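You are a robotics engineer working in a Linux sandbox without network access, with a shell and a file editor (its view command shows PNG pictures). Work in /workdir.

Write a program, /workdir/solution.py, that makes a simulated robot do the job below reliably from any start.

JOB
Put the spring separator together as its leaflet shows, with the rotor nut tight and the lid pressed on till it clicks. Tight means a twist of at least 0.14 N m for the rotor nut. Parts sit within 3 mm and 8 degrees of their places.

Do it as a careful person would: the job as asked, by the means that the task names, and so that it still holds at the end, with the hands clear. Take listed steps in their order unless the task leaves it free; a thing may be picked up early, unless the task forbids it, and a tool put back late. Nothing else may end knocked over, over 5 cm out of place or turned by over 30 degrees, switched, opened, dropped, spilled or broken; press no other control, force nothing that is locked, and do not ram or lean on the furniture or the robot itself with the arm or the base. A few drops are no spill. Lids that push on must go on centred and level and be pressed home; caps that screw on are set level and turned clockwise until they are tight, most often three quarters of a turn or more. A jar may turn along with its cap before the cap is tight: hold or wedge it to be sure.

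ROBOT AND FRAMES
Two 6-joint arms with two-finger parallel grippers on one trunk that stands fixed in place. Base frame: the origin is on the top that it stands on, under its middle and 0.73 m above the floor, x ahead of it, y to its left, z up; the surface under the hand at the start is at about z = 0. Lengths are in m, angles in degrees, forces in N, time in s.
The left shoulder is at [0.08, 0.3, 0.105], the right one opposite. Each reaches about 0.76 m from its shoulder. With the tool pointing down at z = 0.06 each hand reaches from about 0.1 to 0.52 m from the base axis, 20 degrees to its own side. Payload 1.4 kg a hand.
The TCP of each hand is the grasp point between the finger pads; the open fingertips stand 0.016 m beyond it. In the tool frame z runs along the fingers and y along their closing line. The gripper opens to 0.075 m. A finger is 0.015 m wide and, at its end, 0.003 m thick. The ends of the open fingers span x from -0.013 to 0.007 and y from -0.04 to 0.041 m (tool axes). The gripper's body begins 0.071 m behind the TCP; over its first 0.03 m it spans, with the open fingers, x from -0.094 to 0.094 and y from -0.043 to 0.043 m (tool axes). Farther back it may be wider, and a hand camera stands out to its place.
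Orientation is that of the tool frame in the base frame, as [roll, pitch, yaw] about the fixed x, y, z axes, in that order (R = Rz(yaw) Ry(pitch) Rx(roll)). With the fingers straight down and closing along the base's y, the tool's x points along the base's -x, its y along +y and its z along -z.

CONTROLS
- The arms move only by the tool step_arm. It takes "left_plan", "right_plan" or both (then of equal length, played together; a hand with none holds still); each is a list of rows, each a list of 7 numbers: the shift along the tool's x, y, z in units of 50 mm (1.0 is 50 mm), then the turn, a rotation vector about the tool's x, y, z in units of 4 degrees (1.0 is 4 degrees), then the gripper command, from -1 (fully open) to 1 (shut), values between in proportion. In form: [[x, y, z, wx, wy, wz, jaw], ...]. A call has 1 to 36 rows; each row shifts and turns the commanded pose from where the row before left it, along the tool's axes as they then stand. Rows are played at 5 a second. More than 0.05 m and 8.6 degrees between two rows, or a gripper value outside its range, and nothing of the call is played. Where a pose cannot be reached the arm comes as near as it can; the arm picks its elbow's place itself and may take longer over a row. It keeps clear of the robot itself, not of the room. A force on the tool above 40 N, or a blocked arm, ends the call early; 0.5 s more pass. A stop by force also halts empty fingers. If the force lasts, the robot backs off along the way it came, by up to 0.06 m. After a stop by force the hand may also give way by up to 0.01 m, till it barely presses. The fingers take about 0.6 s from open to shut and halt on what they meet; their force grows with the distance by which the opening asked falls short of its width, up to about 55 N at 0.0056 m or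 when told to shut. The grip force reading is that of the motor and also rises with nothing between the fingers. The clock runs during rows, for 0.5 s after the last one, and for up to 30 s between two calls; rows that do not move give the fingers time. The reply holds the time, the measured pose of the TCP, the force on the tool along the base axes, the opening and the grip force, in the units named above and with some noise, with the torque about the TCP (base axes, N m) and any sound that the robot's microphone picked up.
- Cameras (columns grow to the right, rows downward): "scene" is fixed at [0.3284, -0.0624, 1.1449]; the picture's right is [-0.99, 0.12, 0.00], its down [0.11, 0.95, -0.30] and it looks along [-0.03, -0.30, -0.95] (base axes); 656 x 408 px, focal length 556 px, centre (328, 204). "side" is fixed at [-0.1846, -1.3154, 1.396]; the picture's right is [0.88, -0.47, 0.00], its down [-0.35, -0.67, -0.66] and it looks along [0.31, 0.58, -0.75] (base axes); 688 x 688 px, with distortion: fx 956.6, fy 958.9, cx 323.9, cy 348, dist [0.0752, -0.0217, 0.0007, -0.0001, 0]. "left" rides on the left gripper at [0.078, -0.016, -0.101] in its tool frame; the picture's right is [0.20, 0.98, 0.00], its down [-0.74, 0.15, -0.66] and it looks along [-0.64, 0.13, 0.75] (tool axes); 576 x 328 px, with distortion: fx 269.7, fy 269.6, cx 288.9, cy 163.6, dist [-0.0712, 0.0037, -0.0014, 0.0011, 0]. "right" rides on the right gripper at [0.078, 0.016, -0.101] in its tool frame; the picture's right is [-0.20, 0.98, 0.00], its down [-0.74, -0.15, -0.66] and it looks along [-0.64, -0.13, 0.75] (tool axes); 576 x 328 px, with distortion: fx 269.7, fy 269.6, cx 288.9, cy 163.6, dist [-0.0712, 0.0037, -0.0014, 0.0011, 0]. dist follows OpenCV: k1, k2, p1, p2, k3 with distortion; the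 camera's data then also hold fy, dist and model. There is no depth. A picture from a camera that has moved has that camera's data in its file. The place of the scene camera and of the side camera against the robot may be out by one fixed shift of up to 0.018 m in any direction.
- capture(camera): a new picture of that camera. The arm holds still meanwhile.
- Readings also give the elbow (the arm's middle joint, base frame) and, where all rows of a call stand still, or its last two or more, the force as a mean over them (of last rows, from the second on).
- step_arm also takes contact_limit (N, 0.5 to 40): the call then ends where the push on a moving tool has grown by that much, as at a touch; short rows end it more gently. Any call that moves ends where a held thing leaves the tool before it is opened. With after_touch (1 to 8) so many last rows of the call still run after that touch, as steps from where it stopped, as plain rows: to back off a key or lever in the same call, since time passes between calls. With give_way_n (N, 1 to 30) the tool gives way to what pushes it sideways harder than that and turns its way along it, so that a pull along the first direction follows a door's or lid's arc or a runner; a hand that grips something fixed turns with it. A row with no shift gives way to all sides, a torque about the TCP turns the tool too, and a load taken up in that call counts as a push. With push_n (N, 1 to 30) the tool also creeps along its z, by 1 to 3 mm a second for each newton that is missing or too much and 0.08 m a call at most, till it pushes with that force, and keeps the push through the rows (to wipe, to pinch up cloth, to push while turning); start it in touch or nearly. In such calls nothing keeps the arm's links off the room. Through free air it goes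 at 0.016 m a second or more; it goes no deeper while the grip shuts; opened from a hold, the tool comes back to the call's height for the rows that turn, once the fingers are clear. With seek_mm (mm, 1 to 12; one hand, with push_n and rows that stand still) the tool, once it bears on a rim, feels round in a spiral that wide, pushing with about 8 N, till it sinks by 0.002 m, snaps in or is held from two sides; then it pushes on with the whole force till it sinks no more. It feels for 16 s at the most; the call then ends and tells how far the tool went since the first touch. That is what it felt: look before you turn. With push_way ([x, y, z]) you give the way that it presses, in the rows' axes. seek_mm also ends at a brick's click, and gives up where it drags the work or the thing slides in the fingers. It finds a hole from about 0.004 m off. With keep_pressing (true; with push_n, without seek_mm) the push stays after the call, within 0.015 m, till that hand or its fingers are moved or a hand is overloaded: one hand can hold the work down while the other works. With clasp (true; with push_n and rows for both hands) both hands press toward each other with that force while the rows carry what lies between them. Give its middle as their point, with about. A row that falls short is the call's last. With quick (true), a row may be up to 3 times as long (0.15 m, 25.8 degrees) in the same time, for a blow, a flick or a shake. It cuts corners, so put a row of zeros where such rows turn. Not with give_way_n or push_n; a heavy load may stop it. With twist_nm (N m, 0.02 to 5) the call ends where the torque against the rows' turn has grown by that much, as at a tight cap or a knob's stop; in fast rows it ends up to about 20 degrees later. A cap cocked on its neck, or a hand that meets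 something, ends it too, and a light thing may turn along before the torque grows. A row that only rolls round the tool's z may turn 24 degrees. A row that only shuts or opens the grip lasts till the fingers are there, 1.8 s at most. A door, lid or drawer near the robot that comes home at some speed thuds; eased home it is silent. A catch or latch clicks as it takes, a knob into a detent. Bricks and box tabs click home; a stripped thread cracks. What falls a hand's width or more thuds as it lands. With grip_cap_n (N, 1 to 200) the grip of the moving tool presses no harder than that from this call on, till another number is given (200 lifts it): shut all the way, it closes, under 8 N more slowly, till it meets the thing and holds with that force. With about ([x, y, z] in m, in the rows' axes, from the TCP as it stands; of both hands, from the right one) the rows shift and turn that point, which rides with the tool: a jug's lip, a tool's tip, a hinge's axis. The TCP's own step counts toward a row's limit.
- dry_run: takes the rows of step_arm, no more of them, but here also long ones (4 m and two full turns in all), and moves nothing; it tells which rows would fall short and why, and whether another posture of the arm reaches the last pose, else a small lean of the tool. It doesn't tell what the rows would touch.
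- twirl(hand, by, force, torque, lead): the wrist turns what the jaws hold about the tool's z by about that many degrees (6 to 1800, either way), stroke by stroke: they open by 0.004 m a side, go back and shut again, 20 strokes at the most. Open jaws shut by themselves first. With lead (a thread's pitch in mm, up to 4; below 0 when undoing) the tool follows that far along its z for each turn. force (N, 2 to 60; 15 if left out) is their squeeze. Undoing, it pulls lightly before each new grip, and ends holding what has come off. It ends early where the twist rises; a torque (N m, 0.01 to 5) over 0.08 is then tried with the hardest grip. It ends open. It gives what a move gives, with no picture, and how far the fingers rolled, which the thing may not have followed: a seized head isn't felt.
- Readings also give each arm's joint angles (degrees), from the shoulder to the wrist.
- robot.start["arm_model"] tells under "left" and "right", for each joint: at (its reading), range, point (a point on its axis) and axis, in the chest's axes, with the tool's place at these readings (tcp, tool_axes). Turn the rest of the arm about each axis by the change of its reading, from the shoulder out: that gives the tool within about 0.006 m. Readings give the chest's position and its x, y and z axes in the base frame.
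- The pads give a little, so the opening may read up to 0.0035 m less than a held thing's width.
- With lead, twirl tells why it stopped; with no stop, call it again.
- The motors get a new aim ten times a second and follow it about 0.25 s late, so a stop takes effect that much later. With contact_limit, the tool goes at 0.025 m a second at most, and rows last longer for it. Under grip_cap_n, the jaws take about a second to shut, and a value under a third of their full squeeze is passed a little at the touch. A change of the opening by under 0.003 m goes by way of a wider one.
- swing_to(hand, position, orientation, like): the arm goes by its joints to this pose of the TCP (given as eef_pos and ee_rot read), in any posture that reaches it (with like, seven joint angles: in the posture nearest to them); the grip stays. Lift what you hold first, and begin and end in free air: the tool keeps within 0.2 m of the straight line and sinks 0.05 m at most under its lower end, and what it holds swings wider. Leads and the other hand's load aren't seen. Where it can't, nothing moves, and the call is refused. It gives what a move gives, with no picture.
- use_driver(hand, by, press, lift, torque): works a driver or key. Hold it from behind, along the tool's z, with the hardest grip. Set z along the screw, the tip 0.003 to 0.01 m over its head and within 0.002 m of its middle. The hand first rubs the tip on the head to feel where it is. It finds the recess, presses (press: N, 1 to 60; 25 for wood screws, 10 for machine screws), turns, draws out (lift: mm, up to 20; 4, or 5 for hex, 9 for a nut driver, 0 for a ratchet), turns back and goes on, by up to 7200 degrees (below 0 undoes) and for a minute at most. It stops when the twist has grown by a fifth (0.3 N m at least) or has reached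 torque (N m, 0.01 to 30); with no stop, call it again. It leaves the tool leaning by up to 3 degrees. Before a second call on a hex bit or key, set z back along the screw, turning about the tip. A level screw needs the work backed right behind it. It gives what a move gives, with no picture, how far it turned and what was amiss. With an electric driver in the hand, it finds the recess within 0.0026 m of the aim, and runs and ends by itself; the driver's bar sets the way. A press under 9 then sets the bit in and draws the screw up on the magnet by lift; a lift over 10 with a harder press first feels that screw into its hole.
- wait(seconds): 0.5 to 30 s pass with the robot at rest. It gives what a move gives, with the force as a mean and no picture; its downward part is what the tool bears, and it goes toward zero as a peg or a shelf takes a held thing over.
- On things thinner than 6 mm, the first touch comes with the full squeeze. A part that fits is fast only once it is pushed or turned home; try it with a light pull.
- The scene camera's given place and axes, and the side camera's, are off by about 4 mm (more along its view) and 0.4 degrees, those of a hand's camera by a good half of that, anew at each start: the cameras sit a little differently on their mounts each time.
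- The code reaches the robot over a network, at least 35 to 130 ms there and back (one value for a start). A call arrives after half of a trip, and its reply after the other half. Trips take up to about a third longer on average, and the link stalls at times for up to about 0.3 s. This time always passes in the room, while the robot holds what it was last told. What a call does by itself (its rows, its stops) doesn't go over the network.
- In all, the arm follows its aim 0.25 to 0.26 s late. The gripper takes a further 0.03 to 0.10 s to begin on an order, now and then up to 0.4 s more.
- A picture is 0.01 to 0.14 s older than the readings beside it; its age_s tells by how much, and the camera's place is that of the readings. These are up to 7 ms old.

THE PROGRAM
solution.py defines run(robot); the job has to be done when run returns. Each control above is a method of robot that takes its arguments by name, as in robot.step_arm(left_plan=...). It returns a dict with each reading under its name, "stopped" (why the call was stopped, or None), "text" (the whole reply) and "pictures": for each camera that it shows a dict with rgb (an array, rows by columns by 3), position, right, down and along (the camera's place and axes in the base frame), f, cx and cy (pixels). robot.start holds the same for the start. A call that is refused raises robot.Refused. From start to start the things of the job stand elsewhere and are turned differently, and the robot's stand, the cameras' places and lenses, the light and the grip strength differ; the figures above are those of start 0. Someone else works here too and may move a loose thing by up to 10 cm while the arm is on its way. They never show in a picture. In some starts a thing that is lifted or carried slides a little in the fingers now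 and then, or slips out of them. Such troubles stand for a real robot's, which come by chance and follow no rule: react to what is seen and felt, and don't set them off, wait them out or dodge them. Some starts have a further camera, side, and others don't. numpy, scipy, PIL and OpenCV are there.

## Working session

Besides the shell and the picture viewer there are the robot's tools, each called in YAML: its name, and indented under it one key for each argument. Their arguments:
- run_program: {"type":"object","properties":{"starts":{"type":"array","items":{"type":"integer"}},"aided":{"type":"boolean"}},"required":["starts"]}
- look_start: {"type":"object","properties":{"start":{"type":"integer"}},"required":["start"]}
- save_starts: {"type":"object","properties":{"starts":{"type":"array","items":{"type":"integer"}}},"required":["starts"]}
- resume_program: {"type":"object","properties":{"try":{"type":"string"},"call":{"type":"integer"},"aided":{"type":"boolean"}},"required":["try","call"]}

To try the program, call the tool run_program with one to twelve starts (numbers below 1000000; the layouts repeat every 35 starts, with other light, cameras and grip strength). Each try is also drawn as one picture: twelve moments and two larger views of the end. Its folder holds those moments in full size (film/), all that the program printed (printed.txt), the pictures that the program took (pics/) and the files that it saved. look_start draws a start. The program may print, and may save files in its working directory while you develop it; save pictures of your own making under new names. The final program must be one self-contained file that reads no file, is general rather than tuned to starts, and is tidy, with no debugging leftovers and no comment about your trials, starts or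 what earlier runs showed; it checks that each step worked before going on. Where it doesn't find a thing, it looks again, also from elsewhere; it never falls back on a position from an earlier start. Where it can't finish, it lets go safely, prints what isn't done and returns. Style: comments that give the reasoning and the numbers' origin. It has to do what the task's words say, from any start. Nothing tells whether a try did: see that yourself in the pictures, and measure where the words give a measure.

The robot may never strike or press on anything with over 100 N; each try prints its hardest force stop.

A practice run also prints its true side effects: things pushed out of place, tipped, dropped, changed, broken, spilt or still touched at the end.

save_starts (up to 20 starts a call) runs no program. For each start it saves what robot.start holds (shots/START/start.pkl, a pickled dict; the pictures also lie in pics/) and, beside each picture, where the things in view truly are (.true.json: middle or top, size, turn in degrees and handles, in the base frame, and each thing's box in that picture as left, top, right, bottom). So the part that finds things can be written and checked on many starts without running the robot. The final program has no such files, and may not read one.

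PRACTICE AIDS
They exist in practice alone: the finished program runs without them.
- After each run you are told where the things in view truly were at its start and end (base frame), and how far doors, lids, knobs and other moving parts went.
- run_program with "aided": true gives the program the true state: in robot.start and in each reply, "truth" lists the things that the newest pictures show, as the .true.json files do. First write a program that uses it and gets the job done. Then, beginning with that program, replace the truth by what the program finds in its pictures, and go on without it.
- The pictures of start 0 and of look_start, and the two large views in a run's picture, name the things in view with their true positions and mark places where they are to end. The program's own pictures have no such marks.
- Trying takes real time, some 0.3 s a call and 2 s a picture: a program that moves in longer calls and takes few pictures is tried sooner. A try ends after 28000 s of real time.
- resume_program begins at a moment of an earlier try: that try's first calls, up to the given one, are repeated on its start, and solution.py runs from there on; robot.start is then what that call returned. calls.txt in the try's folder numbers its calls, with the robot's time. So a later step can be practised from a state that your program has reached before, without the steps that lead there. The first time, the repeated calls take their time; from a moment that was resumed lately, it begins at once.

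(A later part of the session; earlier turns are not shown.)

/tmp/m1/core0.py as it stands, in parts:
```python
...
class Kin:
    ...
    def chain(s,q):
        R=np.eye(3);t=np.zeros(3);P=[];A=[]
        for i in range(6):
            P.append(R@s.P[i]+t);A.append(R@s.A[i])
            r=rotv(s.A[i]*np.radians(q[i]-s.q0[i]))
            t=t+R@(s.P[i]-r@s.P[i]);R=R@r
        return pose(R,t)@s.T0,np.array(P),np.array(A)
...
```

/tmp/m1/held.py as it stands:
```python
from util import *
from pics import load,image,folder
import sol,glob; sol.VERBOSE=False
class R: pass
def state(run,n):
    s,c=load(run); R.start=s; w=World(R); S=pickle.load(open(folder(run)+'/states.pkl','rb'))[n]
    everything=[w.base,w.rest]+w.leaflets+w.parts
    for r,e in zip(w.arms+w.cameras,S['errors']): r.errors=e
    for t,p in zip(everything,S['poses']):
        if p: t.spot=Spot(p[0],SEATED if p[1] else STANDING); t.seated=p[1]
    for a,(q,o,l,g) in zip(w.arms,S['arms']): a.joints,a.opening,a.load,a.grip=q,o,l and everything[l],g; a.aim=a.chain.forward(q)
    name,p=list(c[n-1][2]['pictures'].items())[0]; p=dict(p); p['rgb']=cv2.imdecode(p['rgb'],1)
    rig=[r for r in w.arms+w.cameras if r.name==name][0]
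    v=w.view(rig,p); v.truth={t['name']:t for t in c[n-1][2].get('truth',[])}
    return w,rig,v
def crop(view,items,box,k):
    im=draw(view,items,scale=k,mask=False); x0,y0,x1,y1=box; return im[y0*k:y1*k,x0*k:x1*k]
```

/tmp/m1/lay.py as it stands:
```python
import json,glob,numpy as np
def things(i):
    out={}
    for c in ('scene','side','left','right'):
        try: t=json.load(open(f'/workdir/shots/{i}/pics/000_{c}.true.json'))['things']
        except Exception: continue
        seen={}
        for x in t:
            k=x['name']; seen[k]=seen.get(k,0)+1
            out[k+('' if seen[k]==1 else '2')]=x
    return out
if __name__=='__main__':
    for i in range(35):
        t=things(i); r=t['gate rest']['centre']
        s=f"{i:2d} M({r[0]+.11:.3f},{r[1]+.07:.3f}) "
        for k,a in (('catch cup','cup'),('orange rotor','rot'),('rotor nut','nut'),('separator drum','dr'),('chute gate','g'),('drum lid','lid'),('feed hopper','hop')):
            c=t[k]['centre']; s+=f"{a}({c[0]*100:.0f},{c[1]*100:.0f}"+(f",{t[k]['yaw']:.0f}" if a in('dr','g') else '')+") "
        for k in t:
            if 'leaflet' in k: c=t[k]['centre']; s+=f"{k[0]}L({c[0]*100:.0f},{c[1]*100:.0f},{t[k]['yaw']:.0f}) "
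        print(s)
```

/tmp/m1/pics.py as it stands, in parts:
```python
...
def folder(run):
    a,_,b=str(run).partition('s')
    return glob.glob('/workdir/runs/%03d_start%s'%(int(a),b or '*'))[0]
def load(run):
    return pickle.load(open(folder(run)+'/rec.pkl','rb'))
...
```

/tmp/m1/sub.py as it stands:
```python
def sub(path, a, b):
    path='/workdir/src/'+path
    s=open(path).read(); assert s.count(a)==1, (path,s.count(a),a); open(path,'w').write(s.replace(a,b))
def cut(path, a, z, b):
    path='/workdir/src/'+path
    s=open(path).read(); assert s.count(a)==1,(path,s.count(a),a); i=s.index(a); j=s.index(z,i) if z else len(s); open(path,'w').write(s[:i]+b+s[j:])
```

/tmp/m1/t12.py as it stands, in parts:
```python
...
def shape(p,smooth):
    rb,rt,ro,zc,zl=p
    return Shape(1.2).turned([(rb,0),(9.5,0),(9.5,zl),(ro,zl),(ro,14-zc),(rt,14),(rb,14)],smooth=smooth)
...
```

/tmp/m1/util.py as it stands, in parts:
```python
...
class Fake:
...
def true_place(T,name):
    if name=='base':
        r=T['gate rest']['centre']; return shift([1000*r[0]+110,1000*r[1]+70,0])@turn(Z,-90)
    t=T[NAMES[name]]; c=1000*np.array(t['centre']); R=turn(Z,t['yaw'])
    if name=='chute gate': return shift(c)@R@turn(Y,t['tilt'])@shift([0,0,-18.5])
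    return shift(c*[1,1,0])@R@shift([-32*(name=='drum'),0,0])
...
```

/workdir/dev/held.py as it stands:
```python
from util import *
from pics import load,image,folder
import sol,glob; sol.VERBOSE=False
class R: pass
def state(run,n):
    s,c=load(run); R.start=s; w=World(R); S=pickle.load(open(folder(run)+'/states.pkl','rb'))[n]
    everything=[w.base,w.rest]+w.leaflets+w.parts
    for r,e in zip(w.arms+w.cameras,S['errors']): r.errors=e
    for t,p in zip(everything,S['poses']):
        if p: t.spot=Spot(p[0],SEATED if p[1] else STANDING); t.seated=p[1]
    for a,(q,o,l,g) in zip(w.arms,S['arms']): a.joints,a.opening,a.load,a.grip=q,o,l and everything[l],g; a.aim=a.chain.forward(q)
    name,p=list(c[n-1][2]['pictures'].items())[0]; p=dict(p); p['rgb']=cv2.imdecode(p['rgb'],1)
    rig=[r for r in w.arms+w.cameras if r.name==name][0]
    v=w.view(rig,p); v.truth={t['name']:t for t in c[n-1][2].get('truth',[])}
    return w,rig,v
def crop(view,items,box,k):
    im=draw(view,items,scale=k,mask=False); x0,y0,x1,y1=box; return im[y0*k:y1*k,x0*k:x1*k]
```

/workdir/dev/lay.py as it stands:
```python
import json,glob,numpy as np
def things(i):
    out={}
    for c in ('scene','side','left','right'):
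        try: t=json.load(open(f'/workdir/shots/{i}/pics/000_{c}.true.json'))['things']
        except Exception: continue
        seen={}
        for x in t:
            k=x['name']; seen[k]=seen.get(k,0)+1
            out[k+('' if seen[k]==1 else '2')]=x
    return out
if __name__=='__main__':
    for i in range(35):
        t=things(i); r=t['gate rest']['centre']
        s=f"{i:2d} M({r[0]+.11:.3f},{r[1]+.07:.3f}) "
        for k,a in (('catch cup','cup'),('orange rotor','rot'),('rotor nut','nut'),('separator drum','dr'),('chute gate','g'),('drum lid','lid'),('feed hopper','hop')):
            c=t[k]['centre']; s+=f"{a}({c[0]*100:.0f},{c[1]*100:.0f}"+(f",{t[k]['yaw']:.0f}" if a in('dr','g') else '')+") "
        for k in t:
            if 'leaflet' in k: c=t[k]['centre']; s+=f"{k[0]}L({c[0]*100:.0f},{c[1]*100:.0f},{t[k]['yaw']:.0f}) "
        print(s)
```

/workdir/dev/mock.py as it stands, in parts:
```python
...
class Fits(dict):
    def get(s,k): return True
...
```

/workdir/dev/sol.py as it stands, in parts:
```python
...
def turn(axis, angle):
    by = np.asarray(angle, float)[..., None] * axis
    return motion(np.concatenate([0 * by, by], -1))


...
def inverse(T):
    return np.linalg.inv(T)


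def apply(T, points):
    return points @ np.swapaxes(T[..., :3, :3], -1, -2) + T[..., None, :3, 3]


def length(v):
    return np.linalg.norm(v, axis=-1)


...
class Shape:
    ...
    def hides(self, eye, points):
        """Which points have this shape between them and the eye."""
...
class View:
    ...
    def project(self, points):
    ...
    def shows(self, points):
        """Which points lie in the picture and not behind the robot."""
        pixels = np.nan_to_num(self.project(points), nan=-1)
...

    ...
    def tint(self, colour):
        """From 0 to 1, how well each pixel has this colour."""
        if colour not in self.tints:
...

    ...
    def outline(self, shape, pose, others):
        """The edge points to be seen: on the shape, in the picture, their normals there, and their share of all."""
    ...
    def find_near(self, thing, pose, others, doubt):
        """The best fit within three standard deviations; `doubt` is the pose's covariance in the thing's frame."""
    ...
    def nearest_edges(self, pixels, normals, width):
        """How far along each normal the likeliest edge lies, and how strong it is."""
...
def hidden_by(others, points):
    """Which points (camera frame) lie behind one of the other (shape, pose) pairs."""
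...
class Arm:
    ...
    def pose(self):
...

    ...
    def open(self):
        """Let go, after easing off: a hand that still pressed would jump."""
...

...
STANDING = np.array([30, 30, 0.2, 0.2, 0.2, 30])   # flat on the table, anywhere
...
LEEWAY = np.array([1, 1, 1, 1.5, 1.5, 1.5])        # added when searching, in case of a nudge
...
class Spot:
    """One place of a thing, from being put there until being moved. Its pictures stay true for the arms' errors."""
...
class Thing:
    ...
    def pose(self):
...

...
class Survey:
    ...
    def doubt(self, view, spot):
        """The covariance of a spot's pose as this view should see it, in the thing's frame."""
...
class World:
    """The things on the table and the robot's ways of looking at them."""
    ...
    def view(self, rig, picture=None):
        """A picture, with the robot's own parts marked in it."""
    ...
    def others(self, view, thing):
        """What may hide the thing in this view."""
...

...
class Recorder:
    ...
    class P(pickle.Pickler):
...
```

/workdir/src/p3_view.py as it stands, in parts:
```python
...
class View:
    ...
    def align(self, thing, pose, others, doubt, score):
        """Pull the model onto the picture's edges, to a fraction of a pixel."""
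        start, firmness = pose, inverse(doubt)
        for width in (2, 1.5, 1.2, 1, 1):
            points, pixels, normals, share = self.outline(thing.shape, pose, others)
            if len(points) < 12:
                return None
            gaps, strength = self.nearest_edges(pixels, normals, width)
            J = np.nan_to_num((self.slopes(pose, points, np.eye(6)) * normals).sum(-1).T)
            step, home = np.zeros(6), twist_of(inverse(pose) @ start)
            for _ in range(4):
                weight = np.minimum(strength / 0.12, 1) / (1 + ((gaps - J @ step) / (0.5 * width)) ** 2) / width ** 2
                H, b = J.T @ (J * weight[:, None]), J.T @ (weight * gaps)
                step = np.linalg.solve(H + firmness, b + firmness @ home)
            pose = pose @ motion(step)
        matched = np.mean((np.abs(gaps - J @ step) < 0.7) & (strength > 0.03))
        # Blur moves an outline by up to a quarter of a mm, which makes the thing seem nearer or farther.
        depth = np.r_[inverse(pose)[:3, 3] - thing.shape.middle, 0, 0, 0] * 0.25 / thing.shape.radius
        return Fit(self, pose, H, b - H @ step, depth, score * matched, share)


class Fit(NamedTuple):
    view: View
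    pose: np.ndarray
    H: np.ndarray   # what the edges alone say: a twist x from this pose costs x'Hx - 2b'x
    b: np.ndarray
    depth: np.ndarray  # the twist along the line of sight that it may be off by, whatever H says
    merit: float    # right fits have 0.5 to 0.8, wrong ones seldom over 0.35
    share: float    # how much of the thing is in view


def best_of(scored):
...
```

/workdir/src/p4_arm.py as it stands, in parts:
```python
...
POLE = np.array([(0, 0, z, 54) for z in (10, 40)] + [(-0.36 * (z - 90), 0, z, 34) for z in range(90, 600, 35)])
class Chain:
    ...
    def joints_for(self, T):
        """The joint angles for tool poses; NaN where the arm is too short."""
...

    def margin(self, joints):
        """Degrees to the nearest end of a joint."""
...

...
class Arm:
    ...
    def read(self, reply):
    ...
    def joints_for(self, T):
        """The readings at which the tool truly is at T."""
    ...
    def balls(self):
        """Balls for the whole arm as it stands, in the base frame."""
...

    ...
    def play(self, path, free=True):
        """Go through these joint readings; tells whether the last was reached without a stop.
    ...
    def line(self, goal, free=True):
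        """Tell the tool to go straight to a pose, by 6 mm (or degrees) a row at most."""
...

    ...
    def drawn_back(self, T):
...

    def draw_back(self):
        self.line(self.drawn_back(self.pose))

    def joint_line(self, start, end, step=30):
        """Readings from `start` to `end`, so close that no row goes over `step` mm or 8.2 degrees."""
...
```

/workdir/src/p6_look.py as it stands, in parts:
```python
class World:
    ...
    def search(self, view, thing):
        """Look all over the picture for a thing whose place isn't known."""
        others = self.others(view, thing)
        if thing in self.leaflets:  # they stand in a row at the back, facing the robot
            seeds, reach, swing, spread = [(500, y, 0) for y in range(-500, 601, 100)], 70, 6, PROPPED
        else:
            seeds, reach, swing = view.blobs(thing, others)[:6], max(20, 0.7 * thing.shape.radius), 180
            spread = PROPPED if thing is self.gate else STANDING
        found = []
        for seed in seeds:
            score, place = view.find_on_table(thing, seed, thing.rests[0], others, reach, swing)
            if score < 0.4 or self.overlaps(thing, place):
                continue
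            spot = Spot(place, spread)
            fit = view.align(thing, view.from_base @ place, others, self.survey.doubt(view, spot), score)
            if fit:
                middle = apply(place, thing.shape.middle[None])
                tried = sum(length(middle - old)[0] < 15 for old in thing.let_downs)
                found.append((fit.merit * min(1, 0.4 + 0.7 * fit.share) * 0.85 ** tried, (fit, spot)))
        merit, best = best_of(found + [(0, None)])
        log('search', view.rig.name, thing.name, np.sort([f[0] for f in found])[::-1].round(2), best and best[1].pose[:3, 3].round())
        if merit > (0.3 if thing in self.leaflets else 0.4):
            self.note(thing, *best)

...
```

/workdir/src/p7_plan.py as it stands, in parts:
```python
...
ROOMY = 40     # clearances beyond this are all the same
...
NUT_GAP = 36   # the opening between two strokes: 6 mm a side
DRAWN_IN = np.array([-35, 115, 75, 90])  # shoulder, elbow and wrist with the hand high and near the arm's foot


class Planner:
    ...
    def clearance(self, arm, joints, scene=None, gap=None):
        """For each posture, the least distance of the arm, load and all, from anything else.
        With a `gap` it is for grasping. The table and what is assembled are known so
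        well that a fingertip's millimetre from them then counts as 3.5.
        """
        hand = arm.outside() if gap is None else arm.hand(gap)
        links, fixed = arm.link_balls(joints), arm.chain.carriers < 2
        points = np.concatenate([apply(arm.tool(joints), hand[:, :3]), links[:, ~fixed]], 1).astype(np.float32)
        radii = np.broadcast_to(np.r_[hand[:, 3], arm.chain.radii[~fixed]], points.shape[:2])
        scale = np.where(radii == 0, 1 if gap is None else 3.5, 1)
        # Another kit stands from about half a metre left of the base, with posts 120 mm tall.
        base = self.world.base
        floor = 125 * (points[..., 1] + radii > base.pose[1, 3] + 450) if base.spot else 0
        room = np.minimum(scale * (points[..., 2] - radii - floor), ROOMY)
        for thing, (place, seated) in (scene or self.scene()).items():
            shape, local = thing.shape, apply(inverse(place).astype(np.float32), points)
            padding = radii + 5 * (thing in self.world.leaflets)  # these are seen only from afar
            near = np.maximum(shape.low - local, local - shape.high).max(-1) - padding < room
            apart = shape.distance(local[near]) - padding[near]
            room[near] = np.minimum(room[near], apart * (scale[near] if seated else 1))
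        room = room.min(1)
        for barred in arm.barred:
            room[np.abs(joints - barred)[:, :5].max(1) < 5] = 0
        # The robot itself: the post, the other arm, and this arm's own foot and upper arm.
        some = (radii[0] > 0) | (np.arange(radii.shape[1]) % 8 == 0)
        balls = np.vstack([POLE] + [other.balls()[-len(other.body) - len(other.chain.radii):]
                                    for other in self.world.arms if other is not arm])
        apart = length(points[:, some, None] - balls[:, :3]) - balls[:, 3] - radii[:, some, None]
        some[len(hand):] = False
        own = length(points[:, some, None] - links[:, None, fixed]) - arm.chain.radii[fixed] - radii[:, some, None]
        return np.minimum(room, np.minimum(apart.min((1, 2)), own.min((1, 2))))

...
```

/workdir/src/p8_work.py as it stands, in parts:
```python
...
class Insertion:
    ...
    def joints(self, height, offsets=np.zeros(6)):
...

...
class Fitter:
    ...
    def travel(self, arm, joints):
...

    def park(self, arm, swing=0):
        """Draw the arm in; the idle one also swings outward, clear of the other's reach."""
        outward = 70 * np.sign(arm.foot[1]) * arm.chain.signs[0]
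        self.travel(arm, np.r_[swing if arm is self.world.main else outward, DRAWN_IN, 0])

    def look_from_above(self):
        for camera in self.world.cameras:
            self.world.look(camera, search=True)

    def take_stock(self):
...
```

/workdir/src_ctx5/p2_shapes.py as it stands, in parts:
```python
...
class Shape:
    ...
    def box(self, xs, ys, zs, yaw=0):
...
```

```bash
cd /workdir/dev; export OMP_NUM_THREADS=1 OPENBLAS_NUM_THREADS=1; cat ../src/p2_shapes.py; cat sub.py
```

```text
# ---------------------------------------------------------------- shapes

class Shape:
    """Turned profiles and convex blocks, with points along their sharp edges."""

    def __init__(self, pitch=2.0):
        self.pitch = pitch
        self.points, self.tangents = np.zeros((0, 3)), np.zeros((0, 3))
        self.cones = np.zeros((0, 6))  # centre x, y, then r, z at both ends
        self.profiles, self.blocks = [], []
        self.low, self.high = np.full(3, np.inf), np.full(3, -np.inf)

    def _edge(self, points, tangents):
        self.points = np.vstack([self.points, points])
        self.tangents = np.vstack([self.tangents, np.broadcast_to(tangents, points.shape)])

    def _enclose(self, corners):
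        self.low = np.minimum(self.low, np.min(corners, 0))
        self.high = np.maximum(self.high, np.max(corners, 0))

    def lines(self, corners):
        for a, b in zip(np.array(corners[:-1], float), np.array(corners[1:], float)):
            n = max(1, round(length(b - a) / self.pitch))
            self._edge(a + np.outer((np.arange(n) + 0.5) / n, b - a), unit(b - a))
        return self

    def loop(self, corners):
        return self.lines(corners + corners[:1])

    def turned(self, profile, at=(0, 0), smooth=(), gap=0):
        """A closed (r, z) profile; its corners are edges, but for `smooth` ones and a `gap` toward +x."""
        self.profiles.append((np.array(at), np.array(profile, float)))
        for i, ((r, z), end) in enumerate(zip(profile, profile[1:] + profile[:1])):
            self._enclose([(at[0] - r, at[1] - r, z), (at[0] + r, at[1] + r, z)])
            if r or end[0]:
                self.cones = np.vstack([self.cones, [*at, r, z, *end]])
            if r and i not in smooth:
                n = max(12, round(2 * np.pi * r / self.pitch))
                a = np.radians(gap + (360 - 2 * gap) * (np.arange(n) + 0.5) / n)
                self._edge(np.c_[at[0] + r * np.cos(a), at[1] + r * np.sin(a), z + 0 * a],
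                           np.c_[-np.sin(a), np.cos(a), 0 * a])
        return self

    def block(self, corners):
        self._enclose(corners)
        self.blocks.append(np.unique(ConvexHull(corners).equations.round(6), axis=0))
        return self

    def box(self, xs, ys, zs, yaw=0):
        corners = apply(turn(Z, yaw), np.array([(x, y, z) for x in xs for y in ys for z in zs], float))
        for i in range(8):
            for bit in (1, 2, 4):
                if not i & bit:
                    self.lines([corners[i], corners[i + bit]])
        return self.block(corners)

    @property
    def middle(self):
        return (self.low + self.high) / 2

    @property
    def radius(self):
        return length(self.high - self.low) / 2

    def edges(self, eye):
        """The sharp edges and the flanks of the round walls, as seen from `eye`."""
        points, tangents = [self.points], [self.tangents]
        for x, y, r0, z0, r1, z1 in self.cones[self.cones[:, 5] - self.cones[:, 3] > 2]:
            slope = (r1 - r0) / (z1 - z0)
            cosine = (r0 + slope * (eye[2] - z0)) / np.hypot(eye[0] - x, eye[1] - y)
            if abs(cosine) < 1:
                z = np.arange(z0 + self.pitch / 2, z1, self.pitch) - z0
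                for a in np.arctan2(eye[1] - y, eye[0] - x) + np.arccos(cosine) * np.array([-1, 1]):
                    out = np.array([np.cos(a), np.sin(a), 0])
                    points.append([x, y, z0] + r0 * out + np.outer(z, Z + slope * out))
                    tangents.append(np.tile(unit(Z + slope * out), (len(z), 1)))
        return np.vstack(points), np.vstack(tangents)

    def hides(self, eye, points):
        """Which points have this shape between them and the eye."""
        way, far = unit(points - eye), length(points - eye) - 0.8
        hidden = np.zeros(len(points), bool)
        with np.errstate(all='ignore'):
            for x, y, r0, z0, r1, z1 in self.cones:
                ex, ey = eye[0] - x, eye[1] - y
                if z0 == z1:
                    t = (z0 - eye[2]) / way[:, 2]
                    r = np.hypot(ex + t * way[:, 0], ey + t * way[:, 1])
                    hidden |= (t > 0) & (t < far) & ((r - r0) * (r - r1) < 0)
                    continue
                slope = (r1 - r0) / (z1 - z0)
                r = r0 + slope * (eye[2] - z0)
                a = 1 - (1 + slope ** 2) * way[:, 2] ** 2
                b = way @ [ex, ey, -slope * r]
                root = np.sqrt(b * b - a * (ex * ex + ey * ey - r * r))
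                for t in ((-b - root) / a, (-b + root) / a):
                    z = eye[2] + t * way[:, 2]
                    hidden |= (t > 0) & (t < far) & ((z - z0) * (z - z1) < 0)
            for planes in self.blocks:
                slant = way @ planes[:, :3].T
                t = -(planes[:, :3] @ eye + planes[:, 3]) / slant
                enter, leave = np.where(slant < 0, t, 0).max(1), np.where(slant > 0, t, np.inf).min(1)
                hidden |= (enter < leave) & (enter < far)
        return hidden

    def distance(self, points):
        """How far the points are outside the shape (negative inside)."""
        best = np.full(len(points), np.inf)
        for at, a in self.profiles:
            p = np.c_[length(points[:, :2] - at), points[:, 2]][:, None] - a
            side = np.roll(a, -1, 0) - a
            along = np.clip((p * side).sum(-1) / (side * side).sum(-1), 0, 1)
            crosses = (p[..., 1] >= 0) != (p[..., 1] >= side[:, 1])
            left = (side[:, 0] * p[..., 1] - side[:, 1] * p[..., 0]) * side[:, 1] > 0
            inside = (crosses & left).sum(1) % 2
            best = np.minimum(best, length(p - along[..., None] * side).min(1) * (1 - 2 * inside))
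        for planes in self.blocks:
            d = points @ planes[:, :3].T + planes[:, 3]
            best = np.minimum(best, length(np.maximum(d, 0)) + np.minimum(d.max(1), 0))
        return best


# The sizes were measured on the parts by fitting these models to close pictures
# from many sides. Each model stands upright, with z = 0 at its foot.

def base_shape():
    """The origin is under the shaft; +x points to the cup's ring and the notch."""
    s = Shape().box((-54.2, 134.2), (-51.6, 51.6), (0, 5.5))
    s.turned([(0, 5.5), (47, 5.5), (47, 78), (42.7, 78), (41, 76), (41, 70), (0, 70)], smooth=(4,), gap=12)
    for y in (-1, 1):
        s.lines([(41.9, 8.1 * y, 78), (46.2, 8.9 * y, 78)])
        for x in (-45.3, 125.3):
            s.turned([(0, 5.5), (3.5, 5.5), (3.5, 8.5), (0, 8.5)], at=(x, 42.7 * y), smooth=(1,))
    s.turned([(26, 5.5), (30.5, 5.5), (30.5, 12), (27.5, 12), (26, 10)], at=(98, 0), smooth=(3,))
    s.turned([(0, 70), (9, 70), (9, 73), (0, 73)])
    s.box((-4, 4), (-4, 4), (73, 95))
    return s.turned([(0, 95), (3, 95), (3, 108.8), (0, 108.8)])


def cup_shape():
    return Shape().turned([(0, 0), (24.6, 0), (27.5, 55), (24.4, 55), (21.5, 3), (0, 3)], smooth=(4,))


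def rotor_shape():
    s = Shape(1.5).turned([(0, 0), (32, 0), (32, 3.9), (10, 3.9), (10, 25.8), (0, 25.8)])
    s.loop([(4.36 * x, 4.36 * y, 25.8) for x, y in ((1, 1), (-1, 1), (-1, -1), (1, -1))])
    for yaw in (0, 90, 180, 270):
        s.box((9, 30.9), (-1.4, 1.4), (3.9, 12.7), yaw)
    return s


def nut_shape():
    """A knurled head with a chamfer, on a collar."""
    return Shape(1.2).turned([(3.25, 0), (9.5, 0), (9.5, 3), (12.2, 3), (12.2, 13), (11.4, 14), (3.25, 14)],
                             smooth=(0, 1, 2))


def drum_shape():
    """+x runs along the chute; the key sits under its root."""
    s = Shape().turned([(37.5, 0), (40, 0), (40, 62), (37.5, 62)])
    s.box((38, 104), (-12, 12), (26, 47.5)).box((38, 47.1), (-6.6, 6.6), (0, 14))
    return s.loop([(68 + 2.2 * x, 9.1 * y, 47.5) for x, y in ((1, 1), (-1, 1), (-1, -1), (1, -1))])


def gate_shape():
    """The blade is thin along x and has an eye near its end."""
    s = Shape(1.2).box((-5.6, 5.6), (-10.8, 10.8), (21.7, 37)).box((-1.5, 1.5), (-8.3, 8.3), (0, 21.7))
    for x in (-1.5, 1.5):
        s.loop([(x, 3.3 * np.cos(a), 6.3 + 3.3 * np.sin(a)) for a in np.arange(12) * np.pi / 6])
    return s


def lid_shape():
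    return Shape().turned([(11.3, 0), (36, 0), (36, 7.2), (42, 7.2), (42, 11), (16, 11), (16, 27),
                           (12.5, 27), (11.3, 25.4)], smooth=(0, 2, 7))


def hopper_shape():
    return Shape(1.5).turned([(7.6, 0), (10.2, 0), (10.2, 14.5), (14.8, 14.5), (14.8, 18.6), (28, 36),
                              (28, 46), (24.9, 46), (24.9, 36), (7.6, 18.9)], smooth=(0, 2, 4))


def rest_shape():
    return Shape().box((-19.8, 19.8), (1.75, 17.9), (0, 13.8)).box((-19.8, 19.8), (-17.9, -1.75), (0, 13.8))


def leaflet_shape():
    """An A3 sheet that leans back toward +x on its stand; the origin is under its lower edge."""
    sheet = [(0, -210, 1), (0, 210, 1), (135, 210, 265), (135, -210, 265)]
    return Shape(8).loop(sheet).block(sheet + [(193, -210, 0), (193, 210, 0)])


def sub(path, a, b):
    path='/workdir/src/'+path
    s=open(path).read(); assert s.count(a)==1, (path,s.count(a),a); open(path,'w').write(s.replace(a,b))
def cut(path, a, z, b):
    path='/workdir/src/'+path
    s=open(path).read(); assert s.count(a)==1,(path,s.count(a),a); i=s.index(a); j=s.index(z,i) if z else len(s); open(path,'w').write(s[:i]+b+s[j:])
```

```bash
cd /workdir/dev; cat mock.py; cat t14.py; ls
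```

```text
# kinematic mock: tests control flow and planner, with true places instead of vision
from util import *
import sol,types,traceback
class Refused(Exception): pass
class Mock:
    Refused=Refused
    def __init__(s,i):
        s.start=pickle.load(open(f'/workdir/shots/{i}/start.pkl','rb')); s.t=0; s.n=0; s.width=0
        s.state=dict(s.start); s.pose={k:frame(Rotation.from_euler('xyz',s.start[k+'_ee_rot'],degrees=True).as_matrix().T,s.start[k+'_eef_pos']) for k in('left','right')}
    def step_arm(s,left_plan=None,right_plan=None,**o):
        k,rows=('left',left_plan) if left_plan else ('right',right_plan); s.n+=1
        for r in rows:
            r=np.array(r); assert length(r[:3])<=1 and length(r[3:6])<=2.15,r
            s.pose[k]=s.pose[k]@motion(r[:6]*[50,50,50,4,4,4])
        s.t+=0.2*len(rows)+0.6
        s.state.update({k+'_eef_pos':s.pose[k][:3,3]/1000,k+'_ee_rot':Rotation.from_matrix(s.pose[k][:3,:3]).as_euler('xyz',degrees=True),k+'_opening':max((1-r[6])/2*75,s.width if r[6]>.99 else 0)/1000,'t':round(s.t),'stopped':None,'heard':'click'})
        return {k:v for k,v in s.state.items() if k in('t','stopped','heard') or k.startswith(('left_','right_'))}
class Fits(dict):
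    def get(s,k): return True
    def __missing__(s,k): return True
def go(i,verbose=False):
    sol.LOG.clear(); r=Mock(i); f=Fitter(r); w=f.world; T=true_things(i)
    for t in [w.base,w.rest]+w.parts: t.spot=Spot(true_place(T,t.name),STANDING); t.spot.seen_by=set(w.arms)
    for t,p in zip(w.leaflets,true_leaflets(T)): t.spot=Spot(p,STANDING)
    def look(rig,picture=None,search=False):
        for t in w.things: t.spot.seen_by.add(rig)
        return types.SimpleNamespace(fits=Fits())
    w.look=look; w.follow_load=lambda v:True
    g=f.grasp
    def grasp(arm,part,hold): r.width=hold.grasp.width-1; g(arm,part,hold)
    f.grasp=grasp; count=[0]; st=sol.Insertion.stroke
    def stroke(s,a,b): st(s,a,b); count[0]+=a-b; s.arm.play(s.joints(2)); return count[0]>2000
    sol.Insertion.stroke=stroke; t0=time.time()
    try:
        for a in w.arms[::-1]: f.park(a)
        sol.main(r,f)
    except Exception: print(traceback.format_exc()[-900:])
    sol.Insertion.stroke=st
    print(i,'calls',r.n,'t',r.t//1,'cpu %.0f'%(time.time()-t0),'|',' '.join(l.split()[2][:3]+l.split()[3][:3]+('L' if ' left ' in l else '')+('' if ' seat ' in l else '>') for l in sol.LOG if l.startswith('ERRAND')),'|',[l for l in sol.LOG if l.startswith('tighten ')],flush=True)
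    if verbose: print('\n'.join(l[:200] for l in sol.LOG))
if __name__=='__main__':
    for i in sys.argv[1:]: go(int(i.rstrip('v')),i.endswith('v'))
from mock import *
way=Planner.way
def spy(s,arm,goal):
    try: return way(s,arm,goal)
    except Setback:
        print('start',arm.aim,'goal',goal,'gap',arm.gap, 'load',arm.load and arm.load.name)
        print('ends',s.clearance(arm,np.array([arm.aim,goal])), arm.tool(np.array([arm.aim,goal]))[:,:3,3])
        path=arm.joint_line(arm.aim-[0,8,0,0,0,0],goal,30)
        for t,pl in s.scene().items(): print(t.name,s.clearance(arm,path,{t:pl}).round())
        raise SystemExit
Planner.way=spy
go(int(sys.argv[1]))
Cs5.pkl
ba.py
ba5.pkl
ba5b.pkl
base0.py
build.sh
calls.py
core0.py
exp1.py
exp2.py
exp3.py
exp4.py
exp5.py
grip0.py
grip1.py
held.py
hues.pkl
kerr.py
kin.py
lag.py
lay.py
lg.sh
m.png
m2.png
mock.py
model1.py
mont.py
ov.py
pics.py
replay.py
resume.sh
sc0.png
sc1.png
sc2.png
show.py
sol.py
sub.py
t1.py
t10.py
t11.py
t12.py
t13.py
t14.py
t15.py
t16.py
t17.py
t18.py
t2.py
t20.py
t21.py
t22.py
t3.py
t4.pkl
t4.py
t4b.py
t5.py
t6.py
t7.py
t8.py
t9.py
util.py
vis0.py
zoom.py
```

```bash
cd /workdir/dev; export OMP_NUM_THREADS=1 OPENBLAS_NUM_THREADS=1; cp -r ../src ../src_ctx6; cat > t23.py <<'E'
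from util import *
import sol; sol.VERBOSE=False
from held import state,load,folder
def chute(v,t,pose,others):
    points,pixels,normals,share=v.outline(t.shape,pose,others)
    m=points[:,0]>48
    if m.sum()<6: return m.sum(),np.nan,np.nan
    g,s=v.nearest_edges(pixels[m],normals[m],1)
    pts=np.array([(x,y,47.5) for x in range(50,102,4) for y in (-7,0,7)]); P=apply(pose,pts)
    ok=v.shows(P)&~t.shape.hides(inverse(pose)[:3,3],pts)&~hidden_by(others,P)
    u,vv=np.round(v.project(P[ok])).astype(int).T
    return m.sum(),np.mean((np.abs(g)<0.8)&(s>0.03)).round(2),v.tint('cream')[vv,u].mean().round(2) if ok.any() else np.nan
R,W=[],[]
def test(w,v,tag):
    t=w.drum; others=w.others(v,t); out=[]
    if v.outline(t.shape,v.from_base@t.pose,others)[3]<0.15: return
    for yaw in (0,25,-60,120,180):
        sp=Spot(t.pose@turn(Z,yaw),STANDING*[.1,.1,1,1,1,.1])
        f=v.find_near(t,v.from_base@sp.pose,others,w.survey.doubt(v,sp)*(1 if v.rig in w.cameras else 0.05)+np.diag(LEEWAY**2))
        if f and f.merit>0.36:
            c=chute(v,t,f.pose,others); (W if yaw else R).append((f.merit,f.share,*c))
for s in range(35):
    w=World(Fake(s)); T=true_things(s)
    for t in [w.base,w.rest]+w.parts: t.spot=Spot(true_place(T,t.name),STANDING)
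    for c in w.cameras: test(w,w.view(c,w.robot.start['pictures'][c.name]),s)
for run in ('23s8','23s12'):
    S=pickle.load(open(folder(run)+'/states.pkl','rb'))
    for n in sorted(S)[2:]:
        if S[n]['poses'][7] and not S[n]['poses'][7][1]:
            w,rig,v=state(run,n); test(w,v,n)
for A in (R,W):
    A=np.array(A); print(len(A),'hidden',(A[:,2]<10).sum()); B=A[A[:,2]>=10]
    print('edge',np.percentile(B[:,3],[0,2,5,10,25,50,75,90,95,98,100])); print('tint',np.nanpercentile(B[:,4],[0,2,5,10,25,50,75,90,95,98,100]))
    print(B[np.argsort(B[:,3])][:6] if A is R or len(A)==len(R) else B[np.argsort(-B[:,3])][:6])
E
timeout 550 python3 t23.py
```

```text
103 hidden 7
edge [0.67 0.7  0.76 0.81 0.88 0.95 0.99 1.   1.   1.   1.  ]
tint [0.69 0.77 0.85 0.92 0.97 0.99 1.   1.   1.   1.   1.  ]
[[  0.57   0.43  51.     0.67   0.9 ]
 [  0.62   1.    76.     0.68   0.99]
 [  0.59   0.89  92.     0.7    0.78]
 [  0.63   0.97 110.     0.74   0.94]
 [  0.63   0.95 126.     0.75   0.93]
 [  0.62   1.    76.     0.76   1.  ]]
217 hidden 41
edge [0.   0.03 0.05 0.08 0.15 0.28 0.38 0.48 0.57 0.63 0.97]
tint [0.   0.   0.   0.   0.   0.07 0.26 0.6  0.85 0.97 1.  ]
[[  0.46   0.21 114.     0.97   0.98]
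 [  0.42   0.36  16.     0.88    nan]
 [  0.45   0.37  22.     0.73    nan]
 [  0.47   0.41  22.     0.64   0.  ]
 [  0.41   0.54  40.     0.62   0.07]
 [  0.37   0.34  39.     0.62   0.01]]
```

```bash
cd /workdir/dev; export OMP_NUM_THREADS=1 OPENBLAS_NUM_THREADS=1; python3 - <<'E'
from sub import *
sub('p2_shapes.py','''        self.low, self.high = np.full(3, np.inf), np.full(3, -np.inf)
''','''        self.low, self.high = np.full(3, np.inf), np.full(3, -np.inf)
        self.telltale = -np.inf  # of a thing that is nearly round, only the edges beyond this x tell its turn
''')
sub('p2_shapes.py','''    s.box((38, 104), (-12, 12), (26, 47.5)).box((38, 47.1), (-6.6, 6.6), (0, 14))
''','''    s.box((38, 104), (-12, 12), (26, 47.5)).box((38, 47.1), (-6.6, 6.6), (0, 14))
    s.telltale = 48
''')
sub('p3_view.py','''        matched = np.mean((np.abs(gaps - J @ step) < 0.7) & (strength > 0.03))
''','''        matched = (np.abs(gaps - J @ step) < 0.7) & (strength > 0.03)
        telling = matched[points[:, 0] > thing.shape.telltale]
        sure = len(telling) >= min(20, len(points))
        merit = score * min(matched.mean(), 1.3 * telling.mean() if sure else 1)
''')
sub('p3_view.py','depth, score * matched, share)','depth, merit, share, sure)')
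sub('p3_view.py','''    share: float    # how much of the thing is in view
''','''    share: float    # how much of the thing is in view
    sure: bool      # whether that is enough to tell its turn
''')
sub('p6_look.py','''            if fit:
                middle =''','''            if fit and fit.sure:
                middle =''')
sub('p7_plan.py','''        # Another kit stands from about half a metre left of the base, with posts 120 mm tall.
        base = self.world.base
        floor = 125 * (points[..., 1] + radii > base.pose[1, 3] + 450) if base.spot else 0
        room = np.minimum(scale * (points[..., 2] - radii - floor), ROOMY)
''','''        # The table stands in a corner, with walls 380 mm behind the base and 860 mm left of it.
        # Another kit takes up its left end, from about half a metre on, with posts 120 mm tall.
        base = self.world.base
        beyond = points[..., :2] + radii[..., None] - (base.pose[:2, 3] if base.spot else np.inf)
        floor = 125 * (beyond[..., 1] > 450)
        room = np.minimum(scale * (points[..., 2] - radii - floor), np.min([380, 860] - beyond, -1)).clip(None, ROOMY)
''')
sub('p7_plan.py','''        apart = length(points[:, some, None] - balls[:, :3]) - balls[:, 3] - radii[:, some, None]
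''','''        balls[len(POLE):, 3] += 12  # the robot itself won't bring its arms closer
        apart = length(points[:, some, None] - balls[:, :3]) - balls[:, 3] - radii[:, some, None]
''')
E
./build.sh; cat > t24.py <<'E'
from util import *
w=World(Fake(3)); L=w.arms[1]
for j in ([0,*DRAWN_IN,0],[-70,*DRAWN_IN,0],[-70,-10,90,75,90,0],[-70,-5,80,80,90,0],[-70,-15,95,70,90,0],[-70,0,75,85,90,0],[-40,-10,90,75,90,0]):
    L.joints=np.array(j,float); b=L.balls()
    print(j,L.pose[:3,3].round(),L.pose[:3,2].round(2),'y',(b[:,1]-b[:,3])[-22+3:].min().round(),(b[:,1]+b[:,3]).max().round(),'low',(b[:-22,2]-b[:-22,3]).min().round())
E
python3 t24.py
```

```text
[0, np.int64(-35), np.int64(115), np.int64(75), np.int64(90), 0] [221. 300. 187.] [ 0.42  0.   -0.91] y 262.0 365.0 low 170.0
[-70, np.int64(-35), np.int64(115), np.int64(75), np.int64(90), 0] [115. 452. 187.] [ 0.14  0.4  -0.91] y 139.0 534.0 low 170.0
[-70, -10, 90, 75, 90, 0] [151. 551. 230.] [ 0.14  0.4  -0.91] y 238.0 633.0 low 214.0
[-70, -5, 80, 80, 90, 0] [156. 563. 253.] [ 0.14  0.4  -0.91] y 259.0 645.0 low 237.0
[-70, -15, 95, 70, 90, 0] [150. 549. 232.] [ 0.17  0.47 -0.87] y 217.0 624.0 low 216.0
[-70, 0, 75, 85, 90, 0] [156. 565. 250.] [ 0.12  0.32 -0.94] y 281.0 653.0 low 233.0
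[-40, -10, 90, 75, 90, 0] [264. 472. 230.] [ 0.32  0.27 -0.91] y 245.0 560.0 low 214.0
```

```bash
cd /workdir/dev; export OMP_NUM_THREADS=1 OPENBLAS_NUM_THREADS=1; python3 - <<'E'
from sub import *
cut('p8_work.py','    def park(self, arm, swing=0):','    def look_from_above','''    def park(self, arm, swing=0):
        """Draw the arm in. The idle one swings outward instead, as far as the wall lets it."""
        postures = np.array([[swing, *DRAWN_IN, 0]])
        if arm is not self.world.main and self.world.base.spot:
            outward = np.sign(arm.foot[1]) * arm.chain.signs[0]
            postures = np.array([[70 * outward, *UPRIGHT, 0], [35 * outward, *UPRIGHT, 0], [0, *DRAWN_IN, 0]])
        self.travel(arm, postures[self.planner.clearance(arm, postures).argmax()])

''')
sub('p7_plan.py','''near the arm's foot
''','''near the arm's foot
UPRIGHT = np.array([-5, 80, 80, 90])     # and with the elbow over the foot, where it is in nobody's way
''')
E
./build.sh; cat > t25.py <<'E'
from held import *
s,c=load('23s3'); w,rig,v=state('23s3',271); a=w.arms[0]
for n in range(271,281):
    r=c[n-1][2]
    if 'right_eef_pos' in r: a.read(r); print(n,c[n-1][0],len(c[n-1][1].get('right_plan',[])),a.joints.round(1),a.pose[:3,3].round(),a.opening,a.force)
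print(a.joints_for(a.drawn_back(a.pose)))
E
python3 t25.py; (timeout 500 python3 mock.py 10 11 14 > /tmp/m1.txt &  timeout 500 python3 mock.py 18 28 29 > /tmp/m2.txt; wait); cut -c1-250 /tmp/m1.txt /tmp/m2.txt
```

```text
272 step_arm 4 [ 48.3  55.7  38.1  58.7  70.2 -37.2] [416. 138.  55.] 40.0 [1.8 0.5 0.8]
273 step_arm 3 [ 48.8  57.9  36.4  57.8  70.4 -36.7] [418. 146.  45.] 40.0 [-6.8 -7.1 -2.2]
274 step_arm 1 [ 48.7  57.3  38.6  56.4  70.5 -36.3] [417. 144.  40.] 40.0 [3.1 2.7 0.4]
275 step_arm 1 [ 49.   57.2  37.2  56.9  70.9 -36.1] [418. 148.  47.] 40.0 [-5.2 -6.8 -1.4]
276 step_arm 1 [ 48.8  57.6  37.5  57.   70.8 -36.2] [418. 146.  43.] 40.0 [ 9.7 11.   1.3]
277 step_arm 2 [ 48.8  57.7  37.2  57.7  70.7 -36.7] [417. 144.  42.] 23.7 [-3.1 -2.7 -0.6]
278 step_arm 5 [ 48.8  62.8  20.   69.   71.1 -36.5] [418. 145.  74.] 0.0 [-4.7 -5.5 -1. ]
279 step_arm 1 [ 48.8  62.6  21.5  68.5  71.1 -36.5] [417. 144.  69.] 0.0 [2.9 2.8 0.2]
280 step_arm 2 [ 48.7  63.   20.   69.3  71.  -36.6] [418. 144.  73.] 40.0 [-1.6 -1.5 -0.3]
[ 47.54    nan    nan    nan  70.73 -37.74]
there is no clear way for the right arm
there is no clear way for the right arm
there is no clear way for the right arm
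there is no clear way for the right arm
there is no clear way for the right arm
there is no clear way for the right arm
not done: []
10 calls 289 t 472.0 cpu 51 | catcup rotsea rotnut dru[17> drusea drusea drusea drusea drusea drusea drusea chugat> chugat lidsea hopsea | ['tighten 256 16 -1.0']
there is no way to grasp the chute gate
there is no way to grasp the chute gate
there is no way to grasp the chute gate
there is no way to grasp the chute gate
there is no way to grasp the chute gate
there is no way to grasp the chute gate
there is no way to grasp the chute gate
there is no way to grasp the chute gate
not done: ['chute gate', 'lid', 'hopper']
18 calls 216 t 337.0 cpu 235 | catcup rotsea rotnut drusea | ['tighten 216 -32 -0.9914448613738104']
there is no clear way for the right arm
there is no clear way for the right arm
there is no clear way for the right arm
not done: []
28 calls 275 t 428.0 cpu 31 | catcup rotsea rotnut drusea chugat lidsea hopsea hopsea hopsea | ['tighten 256 16 -1.0']
there is no way to grasp the chute gate
there is no way to grasp the chute gate
there is no way to grasp the chute gate
there is no way to grasp the chute gate
there is no way to grasp the chute gate
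there is no way to grasp the chute gate
there is no way to grasp the chute gate
there is no way to grasp the chute gate
not done: ['chute gate', 'lid', 'hopper']
29 calls 215 t 337.0 cpu 133 | catcup rotsea rotnut drusea | ['tighten 232 -8 -1.0']
```

```bash
cd /workdir/dev; export OMP_NUM_THREADS=1 OPENBLAS_NUM_THREADS=1; python3 - <<'E'
from sub import *
sub('p4_arm.py','''        self.line(self.drawn_back(self.pose))
''','''        """Back off along the fingers; near the end of its reach the arm lifts from the shoulder instead."""
        goal = self.drawn_back(self.pose)
        if self.chain.margin(self.joints_for(goal)) > -1:
            self.line(goal)
        else:
            self.play(self.joint_line(self.aim, self.aim - [0, 4, 0, 0, 0, 0], 6))
''')
E
./build.sh; (timeout 300 python3 t14.py 10 > /tmp/m1.txt &  timeout 300 python3 t14.py 28 > /tmp/m2.txt; wait); cat /tmp/m1.txt /tmp/m2.txt | grep -v "\[40\.\( 40\.\)*\]" | sed 's/  */ /g; s/\. / /g' | cut -c1-250;  python3 lay.py | sed -n '11,12p;15p;19p;29,30p'
```

```text
start [ 74.2 30.84 78.19 79.9 61.24 -108.09] goal [ 88.64 24.29 85.66 69.48 112.49 88.53] gap 40 load None
ends [9.94 0 ] [[122.66 79.98 69.28]
 [ 92 80 73.92]]
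base [ 40 40 40 40 40 40 40 40 40 40 40 40 40 40 33 14 -4 -21 -31 -25 -10 0 0 0.]
gate rest [ 40 40 40 40 40 40 40 40 40 40 40 40 40 40 33 14 -4 -21 -31 -25 -10 0 0 0.]
leaflet [ 40 40 40 40 40 40 40 40 40 40 40 40 40 40 33 14 -4 -21 -31 -25 -10 0 0 0.]
leaflet [ 40 40 40 40 40 40 40 40 40 40 40 40 40 40 33 14 -4 -21 -31 -25 -10 0 0 0.]
catch cup [ 40 40 40 40 40 40 40 40 40 40 40 40 40 40 33 14 -4 -21 -31 -25 -10 0 0 0.]
rotor [ 40 40 40 40 40 40 40 40 40 40 40 40 40 40 33 14 -4 -21 -31 -25 -10 0 0 0.]
rotor nut [ 40 40 40 40 40 40 40 40 40 40 40 40 40 40 33 14 -4 -21 -31 -25 -10 0 0 0.]
drum [ 40 35 31 28 26 24 23 23 24 24 25 27 29 30 32 14 -4 -21 -31 -25 -10 0 0 0.]
chute gate [ 40 40 40 40 40 40 40 40 40 40 40 40 40 40 33 14 -4 -21 -31 -25 -10 0 0 0.]
lid [ 40 40 40 40 40 40 40 40 40 40 40 40 40 40 33 14 -4 -21 -31 -25 -10 0 0 0.]
hopper [ 40 40 40 40 40 40 40 40 40 40 40 40 40 40 33 14 -4 -21 -31 -25 -10 0 0 0.]
start [48.85 6.2 86.58 67.5 91.42 3.56] goal [34.23 44.23 55.08 83.84 83.2 65.04] gap 72 load None
ends [22.43 0 ] [[282.06 -48.09 174.72]
 [377.35 -12.41 80.98]]
base [40 40 40 40 40 40 38 29 16 0 0.]
gate rest [40 40 40 40 40 40 40 40 40 0 0.]
leaflet [40 40 40 40 40 40 40 40 40 0 0.]
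leaflet [40 40 40 40 40 40 40 40 40 0 0.]
catch cup [40 40 40 40 40 40 40 40 40 0 0.]
rotor [40 40 40 40 40 40 37 28 20 0 0.]
rotor nut [40 40 40 40 40 33 28 30 34 0 0.]
drum [40 40 37 25 13 1 -1 2 6 0 0.]
chute gate [40 40 40 36 35 36 38 37 38 0 0.]
lid [40 38 29 21 9 -1 -1 1 6 0 0.]
hopper [40 40 40 40 40 40 40 40 40 0 0.]
10 M(0.298,-0.032) cup(20,1) rot(21,19) nut(21,9) dr(39,11,54) g(39,-1,53) lid(20,-23) hop(32,-28) sL(58,-8,-89) hL(58,54,-90) 
11 M(0.298,-0.082) cup(31,-34) rot(23,10) nut(2,-16) dr(38,-1,-79) g(24,-12,0) lid(10,-14) hop(31,-23) sL(58,-12,-90) hL(58,49,-90) 
14 M(0.298,-0.032) cup(48,20) rot(7,-11) nut(22,-17) dr(38,1,-94) g(15,10,167) lid(24,-26) hop(38,-27) sL(56,-10,-91) hL(58,54,-90) 
18 M(0.348,-0.282) cup(44,-30) rot(19,-19) nut(22,-30) dr(36,-14,103) g(36,-38,-12) lid(18,-46) hop(43,-45) sL(62,-31,-89) hL(63,29,-90) 
28 M(0.298,-0.032) cup(38,-12) rot(6,-13) nut(21,-19) dr(35,9,4) g(6,10,174) lid(32,-21) hop(38,-1) sL(57,-5,-87) hL(58,54,-90) 
29 M(0.348,-0.182) cup(25,-14) rot(22,-5) nut(17,-19) dr(45,-14,-86) g(14,-32,81) lid(18,-44) hop(42,-49) hL(63,39,-90) 
```

```bash
cd /workdir/dev; export OMP_NUM_THREADS=1 OPENBLAS_NUM_THREADS=1; python3 - <<'E'
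import cv2,json,numpy as np
from lay import things
ims=[]
for s in (18,29,11,14):
    print(s,things(s)['chute gate'])
    for c in ('scene','side'):
        t=[x for x in json.load(open(f'/workdir/shots/{s}/pics/000_{c}.true.json'))['things'] if x['name']=='chute gate']
        im=cv2.imread(f'/workdir/shots/{s}/pics/000_{c}.png')
        if t:
            b=[v for k,v in t[0].items() if 'box' in k][0]; cx,cy=(b[0]+b[2])/2,(b[1]+b[3])/2; r=60 if c=='scene' else 100
            ims.append(cv2.resize(cv2.getRectSubPix(im,(2*r,2*r),(cx,cy)),(320,320),interpolation=cv2.INTER_CUBIC))
        else: ims.append(np.zeros((320,320,3),np.uint8))
cv2.imwrite('/tmp/a.png',np.vstack([np.hstack(ims[0::2]),np.hstack(ims[1::2])]))
E
```

```text
18 {'name': 'chute gate', 'centre': [0.359, -0.38, 0.013], 'size': [0.012, 0.022, 0.037], 'yaw': -12.0, 'tilt': 93, 'foot_top_z': [0.006, 0.02], 'box': [141, -10, 185, 50]}Traceback (most recent call last):
  File "<stdin>", line 10, in <module>
IndexError: list index out of range
```

View /tmp/a.png

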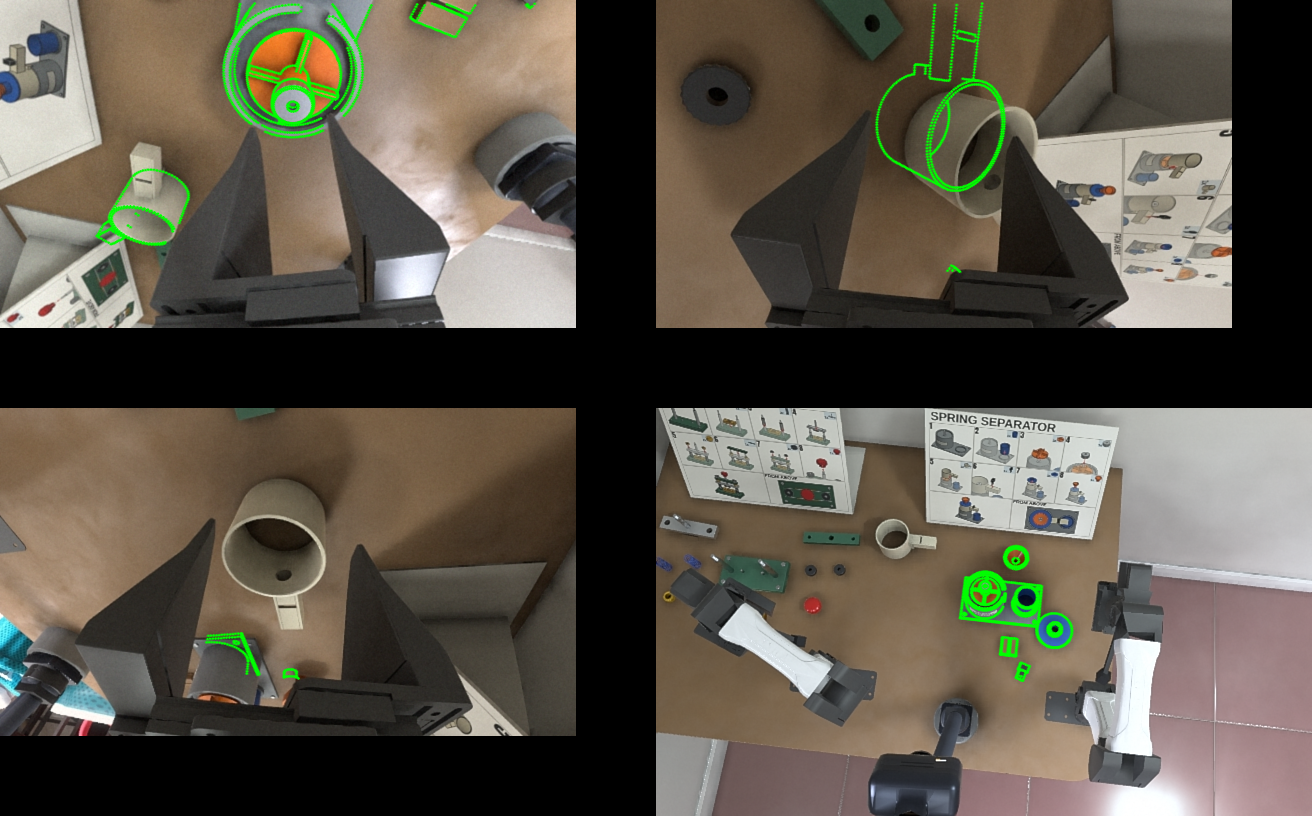

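```bash
cd /workdir/dev; export OMP_NUM_THREADS=1 OPENBLAS_NUM_THREADS=1; python3 - <<'E'
from util import *
ims=[]
for s in (18,29,11,14):
    T=true_things(s); print(s,T['chute gate']['centre'],T['chute gate']['yaw'],T['chute gate']['tilt']); w=World(Fake(s))
    for c in (w.cameras[1],w.arms[0]):
        v=w.view(c,w.robot.start['pictures'][c.name]); u=np.nan_to_num(v.project(apply(v.from_base,1000*np.array([T['chute gate']['centre']])))[0]); r=100
        ims.append(cv2.resize(cv2.getRectSubPix(v.rgb[...,::-1].astype(np.uint8),(2*r,2*r),tuple(u)),(300,300),interpolation=cv2.INTER_CUBIC))
cv2.imwrite('/tmp/a.png',np.vstack([np.hstack(ims[0::2]),np.hstack(ims[1::2])]))
E
```

```text
18 [0.359, -0.38, 0.013] -12.0 93
29 [0.136, -0.32, 0.006] 81.0 90
11 [0.241, -0.12, 0.007] 0.0 93
14 [0.149, 0.097, 0.006] 167.0 90
```

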